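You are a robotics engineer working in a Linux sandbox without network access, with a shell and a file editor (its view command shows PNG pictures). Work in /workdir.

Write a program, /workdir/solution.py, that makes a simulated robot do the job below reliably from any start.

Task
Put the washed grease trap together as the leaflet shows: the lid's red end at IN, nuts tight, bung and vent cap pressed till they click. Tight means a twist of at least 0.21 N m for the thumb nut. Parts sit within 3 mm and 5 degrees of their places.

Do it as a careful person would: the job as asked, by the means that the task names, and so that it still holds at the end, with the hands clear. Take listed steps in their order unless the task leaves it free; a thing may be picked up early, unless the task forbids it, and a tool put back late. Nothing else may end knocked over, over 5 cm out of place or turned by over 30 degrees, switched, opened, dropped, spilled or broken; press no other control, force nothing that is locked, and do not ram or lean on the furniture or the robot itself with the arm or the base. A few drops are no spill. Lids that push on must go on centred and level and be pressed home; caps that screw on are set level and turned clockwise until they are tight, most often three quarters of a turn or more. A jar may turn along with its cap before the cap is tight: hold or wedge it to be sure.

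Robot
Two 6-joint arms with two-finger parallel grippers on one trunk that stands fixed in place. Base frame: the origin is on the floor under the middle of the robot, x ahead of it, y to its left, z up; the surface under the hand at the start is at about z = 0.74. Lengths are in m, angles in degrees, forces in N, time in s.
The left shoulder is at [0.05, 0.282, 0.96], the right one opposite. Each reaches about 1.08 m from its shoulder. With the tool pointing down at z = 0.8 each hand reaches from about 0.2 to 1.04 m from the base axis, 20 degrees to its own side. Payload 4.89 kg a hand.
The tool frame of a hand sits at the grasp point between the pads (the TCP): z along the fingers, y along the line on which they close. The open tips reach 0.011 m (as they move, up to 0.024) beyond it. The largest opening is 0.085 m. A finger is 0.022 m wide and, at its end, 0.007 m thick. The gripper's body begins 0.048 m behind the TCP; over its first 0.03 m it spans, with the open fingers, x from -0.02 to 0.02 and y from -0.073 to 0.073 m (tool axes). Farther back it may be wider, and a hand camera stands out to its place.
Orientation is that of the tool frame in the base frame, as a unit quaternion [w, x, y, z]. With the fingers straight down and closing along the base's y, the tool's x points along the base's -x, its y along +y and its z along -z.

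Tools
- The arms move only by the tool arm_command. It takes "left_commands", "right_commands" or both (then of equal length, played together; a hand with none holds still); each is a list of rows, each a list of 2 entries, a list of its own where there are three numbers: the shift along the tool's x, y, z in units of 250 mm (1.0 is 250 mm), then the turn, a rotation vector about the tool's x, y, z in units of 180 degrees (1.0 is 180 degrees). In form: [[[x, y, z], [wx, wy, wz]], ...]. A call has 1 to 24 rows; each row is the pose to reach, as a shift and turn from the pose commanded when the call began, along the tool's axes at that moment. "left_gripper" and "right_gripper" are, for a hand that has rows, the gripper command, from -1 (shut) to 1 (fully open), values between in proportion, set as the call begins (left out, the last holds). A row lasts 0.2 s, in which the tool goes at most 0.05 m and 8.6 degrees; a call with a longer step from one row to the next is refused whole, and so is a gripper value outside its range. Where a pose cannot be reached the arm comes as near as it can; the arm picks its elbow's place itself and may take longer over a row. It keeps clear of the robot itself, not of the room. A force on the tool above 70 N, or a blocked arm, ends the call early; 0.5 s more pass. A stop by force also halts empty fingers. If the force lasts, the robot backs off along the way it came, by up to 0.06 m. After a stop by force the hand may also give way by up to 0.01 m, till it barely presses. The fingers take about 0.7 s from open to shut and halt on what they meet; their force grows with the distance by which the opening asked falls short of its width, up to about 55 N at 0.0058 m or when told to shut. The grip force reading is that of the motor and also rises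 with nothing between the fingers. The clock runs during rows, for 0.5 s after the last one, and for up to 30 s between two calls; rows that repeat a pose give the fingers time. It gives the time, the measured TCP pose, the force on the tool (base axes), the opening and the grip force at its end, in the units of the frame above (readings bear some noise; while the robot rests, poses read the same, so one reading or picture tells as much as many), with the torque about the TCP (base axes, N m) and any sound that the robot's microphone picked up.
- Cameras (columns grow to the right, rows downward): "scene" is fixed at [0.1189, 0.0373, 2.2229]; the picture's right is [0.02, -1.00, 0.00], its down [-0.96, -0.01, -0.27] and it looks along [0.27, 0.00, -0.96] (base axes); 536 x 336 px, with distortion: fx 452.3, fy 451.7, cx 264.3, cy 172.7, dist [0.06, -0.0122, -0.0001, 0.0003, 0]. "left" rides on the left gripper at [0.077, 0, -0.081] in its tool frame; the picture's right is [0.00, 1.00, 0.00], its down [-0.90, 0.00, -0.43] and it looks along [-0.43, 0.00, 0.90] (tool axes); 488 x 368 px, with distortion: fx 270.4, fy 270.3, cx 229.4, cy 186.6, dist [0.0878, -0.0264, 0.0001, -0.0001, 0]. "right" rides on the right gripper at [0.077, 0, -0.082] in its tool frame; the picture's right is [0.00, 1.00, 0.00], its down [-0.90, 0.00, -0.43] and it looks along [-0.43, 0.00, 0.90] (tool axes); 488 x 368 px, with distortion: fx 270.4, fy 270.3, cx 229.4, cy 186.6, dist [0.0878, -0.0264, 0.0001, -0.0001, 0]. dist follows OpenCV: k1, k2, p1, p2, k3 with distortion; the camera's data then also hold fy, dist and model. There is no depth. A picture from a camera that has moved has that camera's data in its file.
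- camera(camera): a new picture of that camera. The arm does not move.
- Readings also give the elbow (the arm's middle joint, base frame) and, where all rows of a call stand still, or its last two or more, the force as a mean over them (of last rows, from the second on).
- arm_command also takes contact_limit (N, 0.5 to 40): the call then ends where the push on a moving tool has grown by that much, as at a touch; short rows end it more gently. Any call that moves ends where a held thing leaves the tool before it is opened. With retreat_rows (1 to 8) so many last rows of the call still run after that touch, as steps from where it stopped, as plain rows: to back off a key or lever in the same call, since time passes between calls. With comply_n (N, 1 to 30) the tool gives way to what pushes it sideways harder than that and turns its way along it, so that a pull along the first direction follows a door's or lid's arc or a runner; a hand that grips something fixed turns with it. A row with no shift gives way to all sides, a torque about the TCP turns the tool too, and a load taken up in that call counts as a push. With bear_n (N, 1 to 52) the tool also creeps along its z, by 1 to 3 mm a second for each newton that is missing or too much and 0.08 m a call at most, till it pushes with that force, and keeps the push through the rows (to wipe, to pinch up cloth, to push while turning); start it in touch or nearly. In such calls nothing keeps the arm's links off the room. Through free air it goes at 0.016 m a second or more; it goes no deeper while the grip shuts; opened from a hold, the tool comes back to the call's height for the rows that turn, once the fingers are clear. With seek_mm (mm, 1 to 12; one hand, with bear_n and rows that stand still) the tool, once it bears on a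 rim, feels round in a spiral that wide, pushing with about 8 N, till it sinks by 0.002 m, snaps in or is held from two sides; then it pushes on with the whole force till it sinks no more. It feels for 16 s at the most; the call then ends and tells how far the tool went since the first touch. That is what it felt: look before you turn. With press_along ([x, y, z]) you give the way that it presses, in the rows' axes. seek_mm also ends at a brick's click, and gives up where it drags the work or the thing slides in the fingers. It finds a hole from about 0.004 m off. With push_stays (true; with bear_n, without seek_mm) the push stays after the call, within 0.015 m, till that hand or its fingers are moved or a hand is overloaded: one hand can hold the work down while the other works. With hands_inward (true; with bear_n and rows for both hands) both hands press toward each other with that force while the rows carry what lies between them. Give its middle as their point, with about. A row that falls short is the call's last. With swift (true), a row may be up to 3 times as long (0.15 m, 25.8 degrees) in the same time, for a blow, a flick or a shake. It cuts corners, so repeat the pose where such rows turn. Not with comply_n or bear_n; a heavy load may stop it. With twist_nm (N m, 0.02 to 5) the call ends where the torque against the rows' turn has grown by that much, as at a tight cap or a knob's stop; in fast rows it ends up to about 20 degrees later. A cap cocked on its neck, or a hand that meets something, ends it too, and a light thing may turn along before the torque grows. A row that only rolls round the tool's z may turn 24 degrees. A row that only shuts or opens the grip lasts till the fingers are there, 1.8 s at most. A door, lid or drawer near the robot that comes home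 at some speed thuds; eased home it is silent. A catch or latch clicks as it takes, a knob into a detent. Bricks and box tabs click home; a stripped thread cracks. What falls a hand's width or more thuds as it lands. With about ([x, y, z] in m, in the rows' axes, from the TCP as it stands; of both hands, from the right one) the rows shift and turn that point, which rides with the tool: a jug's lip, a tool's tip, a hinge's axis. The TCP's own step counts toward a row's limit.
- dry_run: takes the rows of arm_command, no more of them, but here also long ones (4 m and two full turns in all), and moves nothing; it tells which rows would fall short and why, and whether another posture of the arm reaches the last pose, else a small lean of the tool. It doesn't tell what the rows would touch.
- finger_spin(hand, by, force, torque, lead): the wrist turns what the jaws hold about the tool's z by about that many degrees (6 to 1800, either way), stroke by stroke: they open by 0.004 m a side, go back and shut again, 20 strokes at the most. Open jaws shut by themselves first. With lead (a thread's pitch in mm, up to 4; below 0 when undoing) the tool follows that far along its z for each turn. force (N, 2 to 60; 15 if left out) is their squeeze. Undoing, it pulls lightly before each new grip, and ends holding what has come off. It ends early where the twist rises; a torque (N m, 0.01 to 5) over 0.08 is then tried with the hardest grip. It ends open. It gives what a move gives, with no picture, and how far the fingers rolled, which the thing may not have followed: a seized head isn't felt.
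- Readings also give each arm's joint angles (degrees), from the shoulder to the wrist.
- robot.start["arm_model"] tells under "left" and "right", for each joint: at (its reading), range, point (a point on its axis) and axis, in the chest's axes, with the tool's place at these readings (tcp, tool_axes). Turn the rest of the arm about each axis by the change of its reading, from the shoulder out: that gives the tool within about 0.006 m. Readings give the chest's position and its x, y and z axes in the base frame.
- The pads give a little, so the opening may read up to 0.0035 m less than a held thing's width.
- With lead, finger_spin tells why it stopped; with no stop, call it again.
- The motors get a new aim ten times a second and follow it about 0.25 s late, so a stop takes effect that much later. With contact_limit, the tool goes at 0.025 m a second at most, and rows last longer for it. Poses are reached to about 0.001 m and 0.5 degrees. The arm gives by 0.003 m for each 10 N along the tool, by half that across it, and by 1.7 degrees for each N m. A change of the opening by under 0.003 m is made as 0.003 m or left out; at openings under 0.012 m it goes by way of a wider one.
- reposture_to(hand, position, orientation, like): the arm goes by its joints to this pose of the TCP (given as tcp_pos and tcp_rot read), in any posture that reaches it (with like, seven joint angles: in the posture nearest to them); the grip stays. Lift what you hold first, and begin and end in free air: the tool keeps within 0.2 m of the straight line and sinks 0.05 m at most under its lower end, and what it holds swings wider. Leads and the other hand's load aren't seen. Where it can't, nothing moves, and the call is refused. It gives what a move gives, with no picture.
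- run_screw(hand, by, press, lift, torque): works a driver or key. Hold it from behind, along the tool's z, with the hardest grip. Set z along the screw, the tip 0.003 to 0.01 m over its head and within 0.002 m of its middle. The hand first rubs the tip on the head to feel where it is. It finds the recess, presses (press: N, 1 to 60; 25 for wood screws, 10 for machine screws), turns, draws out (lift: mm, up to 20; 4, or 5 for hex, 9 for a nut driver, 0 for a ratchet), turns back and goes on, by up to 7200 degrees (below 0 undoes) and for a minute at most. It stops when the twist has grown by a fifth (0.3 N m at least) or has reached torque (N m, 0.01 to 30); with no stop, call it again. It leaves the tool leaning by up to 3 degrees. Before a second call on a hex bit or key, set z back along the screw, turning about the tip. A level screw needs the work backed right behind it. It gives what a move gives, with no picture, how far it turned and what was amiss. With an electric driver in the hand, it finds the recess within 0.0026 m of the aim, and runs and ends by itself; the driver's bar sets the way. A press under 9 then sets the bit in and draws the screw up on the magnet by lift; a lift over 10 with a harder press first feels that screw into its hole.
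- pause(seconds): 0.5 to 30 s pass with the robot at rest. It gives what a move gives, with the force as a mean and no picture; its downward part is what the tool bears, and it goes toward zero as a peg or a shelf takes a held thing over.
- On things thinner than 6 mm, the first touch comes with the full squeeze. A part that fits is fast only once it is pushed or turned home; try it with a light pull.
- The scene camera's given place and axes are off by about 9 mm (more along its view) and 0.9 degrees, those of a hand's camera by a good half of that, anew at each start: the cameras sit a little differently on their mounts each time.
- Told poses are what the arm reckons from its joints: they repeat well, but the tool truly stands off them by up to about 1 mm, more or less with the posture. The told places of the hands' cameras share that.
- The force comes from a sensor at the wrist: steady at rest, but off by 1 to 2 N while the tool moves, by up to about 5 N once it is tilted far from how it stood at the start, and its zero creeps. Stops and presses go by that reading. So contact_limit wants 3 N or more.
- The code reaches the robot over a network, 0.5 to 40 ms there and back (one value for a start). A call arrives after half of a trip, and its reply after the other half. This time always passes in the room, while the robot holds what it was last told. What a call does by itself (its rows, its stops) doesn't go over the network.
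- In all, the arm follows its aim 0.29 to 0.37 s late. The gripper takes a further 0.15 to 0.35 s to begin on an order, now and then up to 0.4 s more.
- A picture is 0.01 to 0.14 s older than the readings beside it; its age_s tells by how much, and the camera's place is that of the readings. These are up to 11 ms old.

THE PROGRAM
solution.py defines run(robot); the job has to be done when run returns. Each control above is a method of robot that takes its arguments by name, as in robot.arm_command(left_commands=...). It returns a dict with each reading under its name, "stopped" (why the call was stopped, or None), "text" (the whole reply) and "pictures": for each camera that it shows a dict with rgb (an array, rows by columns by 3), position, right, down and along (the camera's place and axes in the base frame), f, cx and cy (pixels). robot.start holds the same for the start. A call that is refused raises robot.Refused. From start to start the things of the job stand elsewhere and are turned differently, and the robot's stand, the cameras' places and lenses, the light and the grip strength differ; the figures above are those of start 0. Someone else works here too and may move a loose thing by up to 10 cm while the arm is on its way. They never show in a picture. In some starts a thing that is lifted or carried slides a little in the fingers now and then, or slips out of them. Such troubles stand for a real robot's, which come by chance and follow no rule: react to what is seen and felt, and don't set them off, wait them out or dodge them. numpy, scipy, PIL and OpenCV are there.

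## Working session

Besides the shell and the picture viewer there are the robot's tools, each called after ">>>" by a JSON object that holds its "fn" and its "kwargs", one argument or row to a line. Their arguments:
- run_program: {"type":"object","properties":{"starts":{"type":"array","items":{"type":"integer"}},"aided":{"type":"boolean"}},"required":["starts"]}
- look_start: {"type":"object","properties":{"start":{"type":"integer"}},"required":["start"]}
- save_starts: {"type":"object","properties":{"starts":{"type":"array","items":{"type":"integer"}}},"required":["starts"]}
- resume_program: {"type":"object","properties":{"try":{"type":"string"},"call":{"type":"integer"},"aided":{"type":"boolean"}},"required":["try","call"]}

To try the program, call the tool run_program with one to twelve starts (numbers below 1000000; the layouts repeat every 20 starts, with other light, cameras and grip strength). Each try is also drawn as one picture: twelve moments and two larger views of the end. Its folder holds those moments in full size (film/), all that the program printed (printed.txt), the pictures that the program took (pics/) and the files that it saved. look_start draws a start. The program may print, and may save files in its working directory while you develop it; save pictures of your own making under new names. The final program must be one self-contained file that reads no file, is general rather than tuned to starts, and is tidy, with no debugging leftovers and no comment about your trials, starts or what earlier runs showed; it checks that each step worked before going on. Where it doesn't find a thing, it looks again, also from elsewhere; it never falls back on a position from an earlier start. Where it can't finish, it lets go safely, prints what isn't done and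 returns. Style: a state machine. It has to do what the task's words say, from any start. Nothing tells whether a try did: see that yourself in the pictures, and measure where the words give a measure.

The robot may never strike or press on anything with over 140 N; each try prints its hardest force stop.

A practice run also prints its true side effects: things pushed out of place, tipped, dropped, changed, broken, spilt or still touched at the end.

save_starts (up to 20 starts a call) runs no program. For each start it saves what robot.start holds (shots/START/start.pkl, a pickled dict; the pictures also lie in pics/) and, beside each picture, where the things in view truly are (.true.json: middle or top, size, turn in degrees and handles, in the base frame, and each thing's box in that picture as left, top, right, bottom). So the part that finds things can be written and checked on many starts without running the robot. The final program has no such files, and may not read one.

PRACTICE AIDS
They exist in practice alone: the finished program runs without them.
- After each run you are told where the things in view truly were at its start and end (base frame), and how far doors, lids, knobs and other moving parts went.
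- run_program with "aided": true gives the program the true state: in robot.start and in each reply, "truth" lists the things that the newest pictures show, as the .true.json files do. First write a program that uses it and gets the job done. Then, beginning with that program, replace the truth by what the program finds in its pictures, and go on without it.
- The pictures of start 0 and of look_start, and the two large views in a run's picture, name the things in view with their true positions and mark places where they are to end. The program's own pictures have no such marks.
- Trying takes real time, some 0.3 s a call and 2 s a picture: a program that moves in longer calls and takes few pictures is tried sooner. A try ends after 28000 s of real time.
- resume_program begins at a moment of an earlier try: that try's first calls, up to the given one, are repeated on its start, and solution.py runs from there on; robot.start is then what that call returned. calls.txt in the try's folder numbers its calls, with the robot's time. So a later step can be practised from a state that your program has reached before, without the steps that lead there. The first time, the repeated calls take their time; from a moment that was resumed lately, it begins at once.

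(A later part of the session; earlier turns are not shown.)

```bash
cd /workdir && wc -l src/*.py && cat dev/build.sh
```

```text
   99 src/10_head.py
  265 src/20_view.py
  170 src/30_parts.py
   77 src/40_search.py
  212 src/50_arm.py
  138 src/60_plan.py
  549 src/70_job.py
 1510 total
#!/bin/bash
cd /workdir; cat src/*.py > solution.py; cp solution.py dev/core.py
for n in "$@"; do [ -f dev/$n.py ] && cat dev/$n.py >> solution.py || cat dev/h_$n.py >> solution.py; done
python3 -c "import ast;ast.parse(open('solution.py').read())"
```

```bash
cd /workdir && cat src/10_head.py src/20_view.py
```

```text
"""Puts the grease trap together with two arms and their hand cameras.

The job is a state machine whose states follow the leaflet: standpipe, hood, weir, baffles,
basket, lid, thumb nuts, bung and vent cap. Each part is found by its colour and outline,
picked up, measured in the hand, set in by feel and checked before the next one is begun.
Lengths are in metres and angles in degrees unless a name says otherwise.
"""
import enum
import functools
import itertools
from dataclasses import dataclass, replace

import cv2
import numpy as np
from scipy import ndimage
from scipy.optimize import least_squares
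from scipy.spatial.transform import Rotation

HANDS = ("left", "right")
UP = np.array([0.0, 0.0, 1.0])
TABLE = 0.74


# ---------------------------------------------------------------------------------------------
# Frames
# ---------------------------------------------------------------------------------------------

def rot(axis, degrees):
    return Rotation.from_euler(axis, degrees, degrees=True).as_matrix()


def wrap(degrees):
    return (degrees + 180.0) % 360.0 - 180.0


def unit(v):
    return v / np.maximum(np.linalg.norm(v, axis=-1, keepdims=True), 1e-12)


class Frame:
    """A rigid placement: origin p and axes R (as columns)."""

    def __init__(self, p=(0.0, 0.0, 0.0), R=None):
        self.p = np.array(p, float)
        self.R = np.eye(3) if R is None else np.array(R, float)

    @classmethod
    def upright(cls, p, yaw=0.0):
        return cls(p, rot("z", yaw))

    def __matmul__(self, other):
        return Frame(self.p + self.R @ other.p, self.R @ other.R)

    def __call__(self, points):
        return np.asarray(points, float) @ self.R.T + self.p

    def local(self, points):
        return (np.asarray(points, float) - self.p) @ self.R

    def inv(self):
        return Frame(-self.p @ self.R, self.R.T)

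    def shifted(self, shift):
        return Frame(self.p + shift, self.R)

    def raised(self, height):
        return self.shifted(height * UP)

    def at_height(self, z):
        return self.raised(z - self.p[2])

    def nudged(self, step):
        """This frame moved by a shift and a rotation vector (radians) along its own axes."""
        return self @ Frame(step[:3], Rotation.from_rotvec(step[3:6]).as_matrix())

    @property
    def yaw(self):
        return float(np.degrees(np.arctan2(self.R[1, 0] - self.R[0, 1], self.R[0, 0] + self.R[1, 1])))

    @property
    def lean(self):
        return float(np.degrees(np.arccos(np.clip(self.R[2, 2], -1.0, 1.0))))


FINGERS_DOWN = Frame(R=np.diag([-1.0, 1.0, -1.0]))
CAMERA_IN_TOOL = Frame((0.077, 0.0, -0.0815), rot("y", -25.5) @ rot("z", 90.0))


def tool_at(p, yaw=0.0, pitch=0.0, roll=0.0):
    """A downward tool at p; a positive pitch swings the fingers away from the camera's side."""
    return Frame(p, rot("z", yaw) @ rot("y", -pitch) @ rot("x", roll)) @ FINGERS_DOWN


def tool_angles(tool):
    """Yaw, pitch and roll of a tool frame, as tool_at takes them."""
    yaw, pitch, roll = Rotation.from_matrix(tool.R @ FINGERS_DOWN.R).as_euler("ZYX", degrees=True)
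    return np.array([yaw, -pitch, roll])


# ---------------------------------------------------------------------------------------------
# Pictures and outline fitting
# ---------------------------------------------------------------------------------------------

GAMMA = 2.2
ANY = np.zeros(3)
BRIGHTER = np.full(3, 1.0 / 3.0)
BLUER = np.array([-0.6, 0.0, 0.6])
LESS_RED = np.array([-0.7, 0.7, 0.0])
DULLER = np.array([-0.7, 0.0, -0.3])


def log_colour(light):
    return np.log(255.0 * light ** (1.0 / GAMMA) + 12.0)


def box_corners(x, y, z):
    return np.array(list(itertools.product(x, y, z)), float)


def finger_tip(width):
    """How far the finger tips reach beyond the TCP at this opening."""
    return 0.0245 - 0.0571 + float(np.sqrt(0.0571 ** 2 - (width / 2.0 - 0.0054) ** 2))


def finger_hulls(width):
    """Convex pieces of both fingers and their linkages, in the tool frame."""
    half, tip = width / 2.0, finger_tip(width)
    pad = np.vstack([box_corners((-0.011, 0.011), (half, half + 0.008), (tip - 0.04, tip)),
                     box_corners((-0.011, 0.011), (half + 0.015,), (tip - 0.04, tip - 0.006))])
    linkage = np.vstack([box_corners((-0.014, 0.014), (half, half + 0.034), (tip - 0.046,)),
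                         box_corners((-0.014, 0.014), (half, half + 0.016), (tip - 0.037,)),
                         box_corners((-0.02, 0.02), (min(half, 0.012), 0.064 + 0.3 * half), (-0.075,))])
    return [piece * (1.0, side, 1.0) for piece in (pad, linkage) for side in (1.0, -1.0)]


class View:
    """One picture of a hand camera. `mount` is the camera's error, shared by all views of an arm."""

    def __init__(self, picture, mount, tool, width):
        self.told = self.told_place(picture)
        self.mount, self.tool, self.width = mount, tool, width
        self.focal = np.array([picture["f"], picture.get("fy", picture["f"])])
        self.centre = np.array([picture["cx"], picture["cy"]]) - 0.5
        self.distortion = np.array(picture.get("dist", np.zeros(5)), float)
        self.light = cv2.GaussianBlur((np.asarray(picture["rgb"], np.float32) / 255.0) ** GAMMA, (0, 0), 0.6)
        self.free = np.zeros(self.light.shape[:2], np.uint8)
        self.free[3:-3, 3:-3] = 1
        for piece in finger_hulls(width):
            self.hide(tool(piece), 3 if mount.any() else 22)

    @staticmethod
    def told_place(picture):
        u, _, vt = np.linalg.svd(np.array([picture["right"], picture["down"], picture["along"]]).T)
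        return Frame(picture["position"], u @ vt)

    @property
    def camera(self):
        return self.told.nudged(self.mount)

    def project(self, points, camera=None):
        q = (camera or self.camera).local(points)
        depth = np.maximum(q[..., 2], 1e-3)
        x, y = q[..., 0] / depth, q[..., 1] / depth
        r2 = np.minimum(x * x + y * y, 2.2)
        k1, k2, p1, p2, k3 = self.distortion
        gain = 1.0 + r2 * (k1 + r2 * (k2 + r2 * k3))
        bent = np.stack([x * (gain + 2.0 * p1 * y + 2.0 * p2 * x) + p2 * r2,
                         y * (gain + 2.0 * p2 * x + 2.0 * p1 * y) + p1 * r2], axis=-1)
        return np.clip(bent * self.focal + self.centre, -5000.0, 5000.0)

    def hide(self, corners, margin=3):
        """Takes the picture of a convex body out of the pixels that count."""
        pairs = np.array(list(itertools.combinations(range(len(corners)), 2)))
        shares = np.linspace(0.0, 1.0, 5)[:, None, None]
        points = (corners[pairs[:, 0]] * shares + corners[pairs[:, 1]] * (1.0 - shares)).reshape(-1, 3)
        points = points[self.camera.local(points)[:, 2] > 0.01]
        if len(points) > 2:
            hull = cv2.convexHull(np.round(self.project(points)).astype(np.int32))
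            cv2.fillConvexPoly(self.free, hull, 0)
            cv2.polylines(self.free, [hull], True, 0, 2 * margin)

    @staticmethod
    def lookup(image, pixels, interpolation=cv2.INTER_LINEAR):
        flat = pixels.reshape(-1, 2).astype(np.float32)
        padded = np.pad(flat, ((0, -len(flat) % 256 + 256), (0, 0))).reshape(-1, 256, 2)
        values = cv2.remap(image, padded, None, interpolation)
        return values.reshape((-1,) + image.shape[2:])[:len(flat)].reshape(pixels.shape[:-1] + image.shape[2:])

    def open_at(self, pixels):
        return self.lookup(self.free, pixels, cv2.INTER_NEAREST) > 0

    def colours(self, points):
        """The logarithmic colours at these points, and which of them are in sight."""
        pixels = self.project(points)
        return log_colour(self.lookup(self.light, pixels)), self.open_at(pixels)


@dataclass
class Outline:
    """Sample points on the edges of a body, with the edges' direction and the way out of the face.

    `key` tells how the colour changes outward across the edge; it is zero where any change will do.
    """
    points: np.ndarray
    along: np.ndarray
    outward: np.ndarray
    key: np.ndarray

    def __add__(self, other):
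        return Outline(*(np.concatenate([a, b]) for a, b in zip(vars(self).values(), vars(other).values())))

    def __getitem__(self, keep):
        return Outline(*(a[keep] for a in vars(self).values()))

    def facing(self, eye):
        """Which samples belong to a wall that the eye sees from outside."""
        return ((eye - self.points) * self.outward).sum(axis=1) > 0.0

    def placed(self, frame):
        return Outline(frame(self.points), self.along @ frame.R.T, self.outward @ frame.R.T, self.key)


def joined(outlines):
    return sum(outlines[1:], outlines[0])


def line(start, end, outward, key=ANY, step=0.004):
    start, end = np.array(start, float), np.array(end, float)
    count = max(2, round(np.linalg.norm(end - start) / step))
    shares = (np.arange(count)[:, None] + 0.5) / count
    return Outline(start + shares * (end - start), np.tile(unit(end - start), (count, 1)),
                   np.tile(np.array(outward, float), (count, 1)), np.tile(key, (count, 1)))


def rectangle(centre, half_x, half_y, key=ANY, step=0.004, corner=0.002):
    centre = np.array(centre, float)
    sides = []
    for out, depth, reach in (((1, 0, 0), half_x, half_y), ((0, 1, 0), half_y, half_x)):
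        for way in (np.array(out, float), -np.array(out, float)):
            span = np.cross(UP, way) * (reach - corner)
            sides.append(line(centre + way * depth - span, centre + way * depth + span, way, key, step))
    return joined(sides)


def circle(centre, radius, key=ANY, count=40):
    angles = np.arange(count) * 2.0 * np.pi / count
    outward = np.stack([np.cos(angles), np.sin(angles), np.zeros(count)], axis=1)
    return Outline(np.array(centre) + radius * outward, np.cross(UP, outward), outward, np.tile(key, (count, 1)))


def flanks(eye, radius, low, high, centre=(0.0, 0.0), key=ANY, step=0.003):
    """The two straight edges that an upright cylinder shows to the eye; none when seen from above."""
    axis = np.array([centre[0], centre[1], 0.0])
    toward = (eye - axis) * (1.0, 1.0, 0.0)
    share = radius / max(np.linalg.norm(toward), 1e-6)
    sides = []
    for side in (1.0, -1.0):
        out = unit(toward) * min(share, 1.0) + side * np.cross(UP, unit(toward)) * np.sqrt(max(1.0 - share ** 2, 0.0))
        sides.append(line(axis + radius * out + low * UP, axis + radius * out + high * UP, out, key, step))
    both = joined(sides)
    return both[np.full(len(both.key), share < 0.7)]


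@dataclass
class Match:
    """Where the edges of an outline were found in one view."""
    view: View
    points: np.ndarray
    normals: np.ndarray
    found: np.ndarray
    weights: np.ndarray

    def misses(self, frame, camera=None):
        return ((self.view.project(frame(self.points), camera) - self.found) * self.normals).sum(axis=1)


def edge_pixels(view, outline):
    """Pixels of an outline given in the base frame, with the picture's normals pointing outward."""
    pixels = view.project(outline.points)
    along = unit(view.project(outline.points + 1e-4 * outline.along) - pixels)
    normals = along[..., ::-1] * (1.0, -1.0)
    outward = view.project(outline.points + 1e-4 * outline.outward) - pixels
    return pixels, normals * np.where((normals * outward).sum(axis=-1, keepdims=True) < 0.0, -1.0, 1.0)


def contrast(change, key):
    """How strongly the logarithm of the colour changes in the way that the key asks for."""
    return np.where(key.any(axis=-1), (change * key).sum(axis=-1), np.sqrt((change ** 2).mean(axis=-1)))


def match(view, shape, frame, reach):
    """Looks for each edge sample within `reach` pixels across the edge."""
    outline = shape(frame.local(view.camera.p))
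    pixels, normals = edge_pixels(view, outline.placed(frame))
    seen = view.open_at(pixels) & view.open_at(pixels + 2.0 * normals) & view.open_at(pixels - 2.0 * normals)
    outline, pixels, normals = outline[seen], pixels[seen], normals[seen]
    offsets = np.arange(-reach - 2.75, reach + 2.8, 0.5)
    spots = pixels[:, None] + offsets[:, None] * normals[:, None]
    sideways = normals[:, None, ::-1] * (1.0, -1.0)
    light = sum(view.lookup(view.light, spots + k * sideways) for k in (-1.4, 0.0, 1.4)) / 3.0
    tone = log_colour(light)
    offsets, rise = offsets[:-3] + 0.75, light[:, 3:] - light[:, :-3]
    strength = np.maximum(contrast(tone[:, 3:] - tone[:, :-3], outline.key[:, None]), 0.0)
    peak = (strength == ndimage.maximum_filter1d(strength, 3, axis=1)) & view.open_at(spots[:, 1:-2])
    merit = peak * np.sqrt(strength) * np.exp(-0.5 * (offsets / (0.8 * reach)) ** 2) * (np.abs(offsets) <= reach)
    row, chosen = np.arange(len(pixels)), np.clip(merit.argmax(axis=1), 3, len(offsets) - 4)
    weights = np.clip((strength[row, chosen] - 0.02) / 0.05, 0.0, 1.0) * (merit[row, chosen] > 0.0)
    slope = (rise * rise[row, chosen][:, None]).sum(axis=-1)
    best = np.where(np.abs(np.arange(len(offsets)) - chosen[:, None]) <= 2, slope, -1.0).argmax(axis=1)
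    before, at, after = slope[row, best - 1], slope[row, best], slope[row, best + 1]
    offset = offsets[best] + 0.25 * np.clip((after - before) / np.maximum(2.0 * at - before - after, 1e-12), -1.0, 1.0)
    return Match(view, outline.points, normals, pixels + offset[:, None] * normals, weights)


@dataclass
class Fit:
    """A body's fitted frame; `score` is the share of its visible edge samples that lie on an edge."""
    frame: Frame
    score: float
    count: int


def leeway(x=0.0, y=0.0, z=0.0, roll=0.0, pitch=0.0, yaw=0.0):
    """How far a fit may take a frame from where it begins, along and about its own axes."""
    return np.array([x, y, z, *np.radians([roll, pitch, yaw])])


def fit(views, shape, frame, freedom, reaches=(8, 5, 3, 2, 2), mount_freedom=None):
    """Fits a shape to the views' edges. With `mount_freedom` the camera's mount error is fitted too."""
    free = freedom > 0.0
    scale = freedom[free] if mount_freedom is None else np.r_[freedom[free], mount_freedom]
    values = np.zeros(len(scale))
    if mount_freedom is not None:
        values[-6:] = views[0].mount / mount_freedom

    def placed(values):
        step = np.zeros(6)
        step[free] = (values * scale)[:free.sum()]
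        return frame.nudged(step)

    def misses(values, matches):
        body = placed(values)
        return np.concatenate([m.misses(body, None if mount_freedom is None
                                        else m.view.told.nudged(values[-6:] * mount_freedom)) for m in matches])

    for reach in reaches:
        matches = [match(view, shape, placed(values), reach) for view in views]
        weights = np.concatenate([m.weights for m in matches])
        if weights.sum() < 6.0:
            return Fit(frame, 0.0, len(weights))
        now = misses(values, matches)
        jacobian = np.stack([(misses(values + 1e-3 * e, matches) - now) / 1e-3 for e in np.eye(len(values))], axis=1)
        step = np.zeros(len(values))
        for width in np.geomspace(reach, 0.2 * reach, 8):
            trust = weights / (1.0 + ((now + jacobian @ step) / width) ** 2) ** 2 / (0.4 * reach) ** 2
            step = -np.linalg.solve((jacobian.T * trust) @ jacobian + np.eye(len(values)),
                                    (jacobian.T * trust) @ now + values)
        values = values + step
        if mount_freedom is not None:
            views[0].mount[:] = values[-6:] * mount_freedom
    on_edge = weights * (np.abs(misses(values, matches)) < 1.0)
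    return Fit(placed(values), float(on_edge.mean()), len(weights))
```

```bash
cd /workdir && cat src/30_parts.py src/40_search.py
```

```text
# ---------------------------------------------------------------------------------------------
# The parts
#
# Each part's frame lies under its middle. Plates and basket have their long side along y; tank
# and lid have x pointing from IN to OUT. An outline function gives the edges that an eye at the
# given point sees, and a stencil lists (tone, weight, points) that mark the part in a picture.
# ---------------------------------------------------------------------------------------------

RIM_TOP, LID_SEAT, LID_TOP, STUD_TOP = 0.1425, 0.1405, 0.0037, 0.158
STUDS = ((0.11, 0.094), (-0.11, -0.094), (-0.11, 0.094), (0.11, -0.094))
PLATE_HALF, PLATE_TOP, WEIR_TAB, WEIR_SHOULDER = 0.0804, 0.130, 0.0178, 0.0803


def far_side(outline, eye):
    return outline[~outline.facing(eye)]


def near_side(outline, eye):
    return outline[outline.facing(eye)]


def gasket_outline(eye):
    edges = rectangle((0.0, 0.0, RIM_TOP), 0.1536, 0.1018, BRIGHTER, 0.006)
    edges.points[edges.facing(eye), 2] -= 0.001
    return edges


def seen_through_rim(outline, eye):
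    """The part of an outline inside the tank that its walls leave in sight."""
    rise = (RIM_TOP - outline.points[:, 2:]) / (eye[2] - outline.points[:, 2:])
    crossing = outline.points + (eye - outline.points) * rise
    return outline[(np.abs(crossing[:, :2]) < (0.134, 0.079)).all(axis=1) | (rise[:, 0] < 0.0)]


def stub_outline(eye):
    return seen_through_rim(circle((0.095, 0.0, 0.0553), 0.0107, BRIGHTER, 24), eye)


def empty_tank_outline(eye):
    return gasket_outline(eye) + stub_outline(eye)


def lid_outline(eye):
    return joined([rectangle((0.0, 0.0, LID_TOP), 0.1548, 0.103, ANY, 0.008),
                   rectangle((-0.064, -0.0602, LID_TOP), 0.014, 0.014, LESS_RED),
                   rectangle((0.064, -0.0602, LID_TOP), 0.014, 0.014, -BLUER)])


def pipe_outline(eye):
    return (circle((0.0, 0.0, 0.064), 0.0198, -BRIGHTER) + circle((0.0, 0.0, 0.064), 0.0159, BRIGHTER)
            + flanks(eye, 0.02, 0.004, 0.058))


def hood_outline(eye):
    return (far_side(circle((0.0, 0.0, 0.0458), 0.0249), eye) + near_side(circle((0.0, 0.0, 0.0), 0.0247), eye)
            + flanks(eye, 0.0247, 0.004, 0.04))


def nut_outline(eye):
    return (far_side(circle((0.0, 0.0, 0.016), 0.0129, BLUER), eye) + circle((0.0, 0.0, 0.016), 0.0032, BRIGHTER, 16)
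            + near_side(circle((0.0, 0.0, 0.0065), 0.0135, BLUER), eye))


def bung_outline(eye):
    return (far_side(circle((0.0, 0.0, 0.021), 0.023, LESS_RED), eye)
            + near_side(circle((0.0, 0.0, 0.0075), 0.0235, LESS_RED), eye))


def cap_outline(eye):
    return (far_side(circle((0.0, 0.0, 0.024), 0.0126, -BLUER), eye)
            + near_side(circle((0.0, 0.0, 0.0), 0.0122, -BLUER), eye) + flanks(eye, 0.0126, 0.003, 0.021, key=-BLUER))


def ridge(eye, start, end, z, free_ends):
    """A plate's narrow top face from y = start to y = end. It looks thinner from afar, and from the
    side it is lighter than the plate's mirroring face."""
    half = 0.0015 * (1.0 - min(abs(eye[2] - z), 0.3))
    key = DULLER if abs(eye[0]) > 0.02 else ANY
    sides = [line((side * half, start + 0.002, z), (side * half, end - 0.002, z), (side, 0.0, 0.0), key)
             for side in (1.0, -1.0)]
    return joined(sides + [line((-0.0008, y, z), (0.0008, y, z), (0.0, np.sign(y), 0.0), key, 0.0002)
                           for y in free_ends])


def baffle_outline(eye):
    return ridge(eye, -PLATE_HALF, PLATE_HALF, PLATE_TOP, (-PLATE_HALF, PLATE_HALF))


def weir_outline(eye):
    edges = ridge(eye, -WEIR_TAB, WEIR_TAB, PLATE_TOP, (-WEIR_TAB, WEIR_TAB))
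    shoulders = (ridge(eye, WEIR_TAB + 0.006, PLATE_HALF, WEIR_SHOULDER, (PLATE_HALF,))
                 + ridge(eye, -PLATE_HALF, -WEIR_TAB - 0.006, WEIR_SHOULDER, (-PLATE_HALF,)))
    return edges + shoulders


def basket_outline(eye):
    handle = rectangle((0.0, 0.0, 0.0935), 0.00685, 0.0293, LESS_RED, 0.003)
    handle.points[handle.facing(eye), 2] = 0.0832
    return handle + rectangle((0.0, 0.0, 0.0548), 0.0362, 0.0803, DULLER, 0.005, 0.006)


def ring(radius, z, centre=(0.0, 0.0)):
    return circle((*centre, z), radius, count=12).points


def border(half_x, half_y, z, centre=(0.0, 0.0), step=0.03):
    return rectangle((*centre, z), half_x, half_y, step=step, corner=0.0).points


def stripe(start, end, z):
    return line((0.0, start, z), (0.0, end, z), UP, step=0.005).points


def disc_stencil(tone, radius, z):
    return ((tone, 1.0, np.vstack([ring(0.45 * radius, z), ring(0.75 * radius, z)])),
            (tone, -1.0, ring(1.25 * radius + 0.008, z)))


@dataclass(frozen=True, eq=False)
class Kind:
    """What a kind of part looks like and how it is held."""
    name: str
    outline: object
    stencil: tuple
    size: tuple                 # half length, half width and height
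    period: float = 0.0         # the turn after which it looks the same; 0 for round parts
    foot: float = 0.0           # how high over the table it stands while it waits
    grip_height: float = 0.0    # of the TCP over its foot
    grip_width: float = 0.0
    grip_turn: float = 0.0      # of the tool against the part's frame
    opening: float = 0.0        # of the fingers on their way to it

    @property
    def release_opening(self):
        return self.grip_width + 0.013


TANK = Kind("tank", gasket_outline,
            (("dark", 1.0, border(0.147, 0.095, RIM_TOP)), ("dark", -0.8, border(0.166, 0.114, RIM_TOP))),
            (0.155, 0.103, STUD_TOP), period=180.0)
STUD = Kind("stud", None, (), (0.003, 0.003, STUD_TOP))
RACK = Kind("rack", None, (("yellow", 1.0, np.vstack([ring(r, 0.02) for r in np.arange(0.015, 0.07, 0.008)])),),
            (0.075, 0.075, 0.036))
PIPE = Kind("standpipe", pipe_outline,
            (("light", 1.0, ring(0.018, 0.064)), ("light", -0.6, ring(0.009, 0.064)), ("grey", -0.5, ring(0.036, 0.064))),
            (0.02, 0.02, 0.064), grip_height=0.058, grip_width=0.039, opening=0.06)
HOOD = Kind("hood", hood_outline, disc_stencil("grey", 0.025, 0.047) + (("light", -0.5, ring(0.018, 0.047)),),
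            (0.025, 0.025, 0.048), grip_height=0.040, grip_width=0.05, opening=0.07)
WEIR = Kind("weir", weir_outline,
            (("ridge", 0.3, stripe(-0.017, 0.017, PLATE_TOP)), ("ridge", 0.35, stripe(0.024, 0.08, WEIR_SHOULDER)),
             ("ridge", 0.35, stripe(-0.08, -0.024, WEIR_SHOULDER))),
            (0.0015, PLATE_HALF, PLATE_TOP), period=180.0, foot=0.006,
            grip_height=0.122, grip_width=0.003, grip_turn=90.0, opening=0.022)
BAFFLE = replace(WEIR, name="baffle", outline=baffle_outline, stencil=(("ridge", 1.0, stripe(-0.08, 0.08, PLATE_TOP)),))
BASKET = Kind("basket", basket_outline,
              (("red", 1.0, border(0.003, 0.026, 0.092, step=0.008)), ("red", -1.0, border(0.018, 0.042, 0.092, step=0.012)),
               ("grey", 0.3, border(0.03, 0.07, 0.055))),
              (0.0365, 0.0805, 0.095), period=180.0, grip_height=0.094, grip_width=0.014, grip_turn=90.0, opening=0.04)
LID = Kind("lid", lid_outline,
           (("red", 0.35, ring(0.008, LID_TOP, (-0.064, -0.06))), ("blue", 0.35, ring(0.008, LID_TOP, (0.064, -0.06))),
            ("grey", 0.3, border(0.145, 0.093, LID_TOP)), ("grey", -0.3, border(0.168, 0.116, LID_TOP))),
           (0.155, 0.103, 0.049), period=360.0, grip_height=0.046, grip_width=0.016, opening=0.045)
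NUT = Kind("thumb nut", nut_outline, disc_stencil("yellow", 0.013, 0.016),
           (0.014, 0.014, 0.016), grip_height=0.027, grip_width=0.027, opening=0.045)
BUNG = Kind("bung", bung_outline, disc_stencil("red", 0.023, 0.021),
            (0.024, 0.024, 0.021), grip_height=0.031, grip_width=0.047, opening=0.068)
CAP = Kind("vent cap", cap_outline, disc_stencil("blue", 0.0125, 0.024),
           (0.013, 0.013, 0.025), grip_height=0.029, grip_width=0.0255, opening=0.045)


# ---------------------------------------------------------------------------------------------
# Searching pictures for parts
# ---------------------------------------------------------------------------------------------

WORK_AREA = np.array([[0.16, -0.50], [0.95, 0.78]])


def ramp(value, low, high):
    return np.clip((value - low) / (high - low), 0.0, 1.0)


def tone_pictures(view):
    """How far each pixel has each of the tones that stencils ask for, judged against the table's colour."""
    colour = log_colour(view.light)
    sample = colour[view.free > 0][::7]
    blueness = sample[:, 2] - sample[:, 0]
    r, g, b = np.moveaxis(colour - np.median(sample[blueness > 0.6 * np.percentile(blueness, 90)], axis=0), -1, 0)
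    red, yellow = ramp(r - g, 0.5, 0.75), ramp(1.5 * g - b - 0.5 * r, 0.25, 0.6)
    grey = ramp(r - b, 0.1, 0.22) * (1.0 - red) * (1.0 - yellow)
    whiteness = np.minimum(r, b + 0.3)
    thin = cv2.morphologyEx(whiteness, cv2.MORPH_TOPHAT, cv2.getStructuringElement(cv2.MORPH_ELLIPSE, (9, 9)))
    return {"red": red, "yellow": yellow, "blue": ramp(b - r, 0.15, 0.35), "grey": grey,
            "table": ramp(-np.abs(r - b), -0.2, -0.12),
            "dark": ramp(-g, 0.15, 0.45) * ramp(r - b, 0.0, 0.15), "light": grey * ramp(r, 0.3, 0.55),
            "ridge": cv2.dilate(ramp(thin, 0.06, 0.2), np.ones((2, 2), np.uint8))}


class Search:
    """Slides stencils over a part of the table, on which the views' tones are laid out by height."""

    def __init__(self, views, area=WORK_AREA, pixel=0.003):
        self.views, self.pixel = views, pixel
        self.tones = [tone_pictures(view) for view in views]
        self.x, self.y = np.meshgrid(*(np.arange(low, high, pixel) for low, high in area.T), indexing="ij")
        self.layers = {}

    def layer(self, tone, z):
        if (tone, z) not in self.layers:
            points = np.stack([self.x, self.y, np.full_like(self.x, z)], axis=-1)
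            total, count = np.zeros(self.x.shape, np.float32), np.zeros(self.x.shape, np.float32)
            for view, tones in zip(self.views, self.tones):
                pixels = view.project(points)
                seen = view.open_at(pixels)
                total += seen * view.lookup(tones[tone], pixels)
                count += seen
            self.layers[tone, z] = total / np.maximum(count, 1.0)
        return self.layers[tone, z]

    def places(self, kind, least, count=6, level=None, turn=3.0):
        """The best places for this kind of part, as (score, frame), the best first."""
        level = TABLE + kind.foot if level is None else level
        rows, columns = self.x.shape
        pad = int(0.25 / self.pixel)
        layers = [np.pad(self.layer(tone, round(level + points[0, 2], 4)), pad) for tone, _, points in kind.stencil]
        best, best_yaw = np.zeros((rows, columns), np.float32), np.zeros((rows, columns))
        for yaw in np.arange(0.0, max(kind.period, turn), turn):
            score = np.zeros_like(best)
            for layer, (_, weight, points) in zip(layers, kind.stencil):
                shifts = np.round((points @ rot("z", yaw).T)[:, :2] / self.pixel).astype(int) + pad
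                score += weight / len(shifts) * sum(layer[i:i + rows, j:j + columns] for i, j in shifts)
            best_yaw[score > best] = yaw
            best = np.maximum(best, score)
        found = []
        while len(found) < count and best.max() > least:
            cell = np.unravel_index(best.argmax(), best.shape)
            frame = Frame.upright((self.x[cell], self.y[cell], level), best_yaw[cell])
            found.append((float(best[cell]), frame))
            local = frame.local(np.stack([self.x, self.y, self.x], axis=-1))
            best[(np.abs(local[..., :2]) < np.array(kind.size[:2]) + 0.012).all(axis=-1)] = 0.0
        return found


def settle_on(views, kind, frame, reaches=(8, 5, 3, 2, 2)):
    """Fits a part that stands level, from a place that is right to some millimetres."""
    return fit(views, kind.outline, frame, leeway(0.006, 0.006, yaw=2.0 if kind.period else 0.0), reaches)
```

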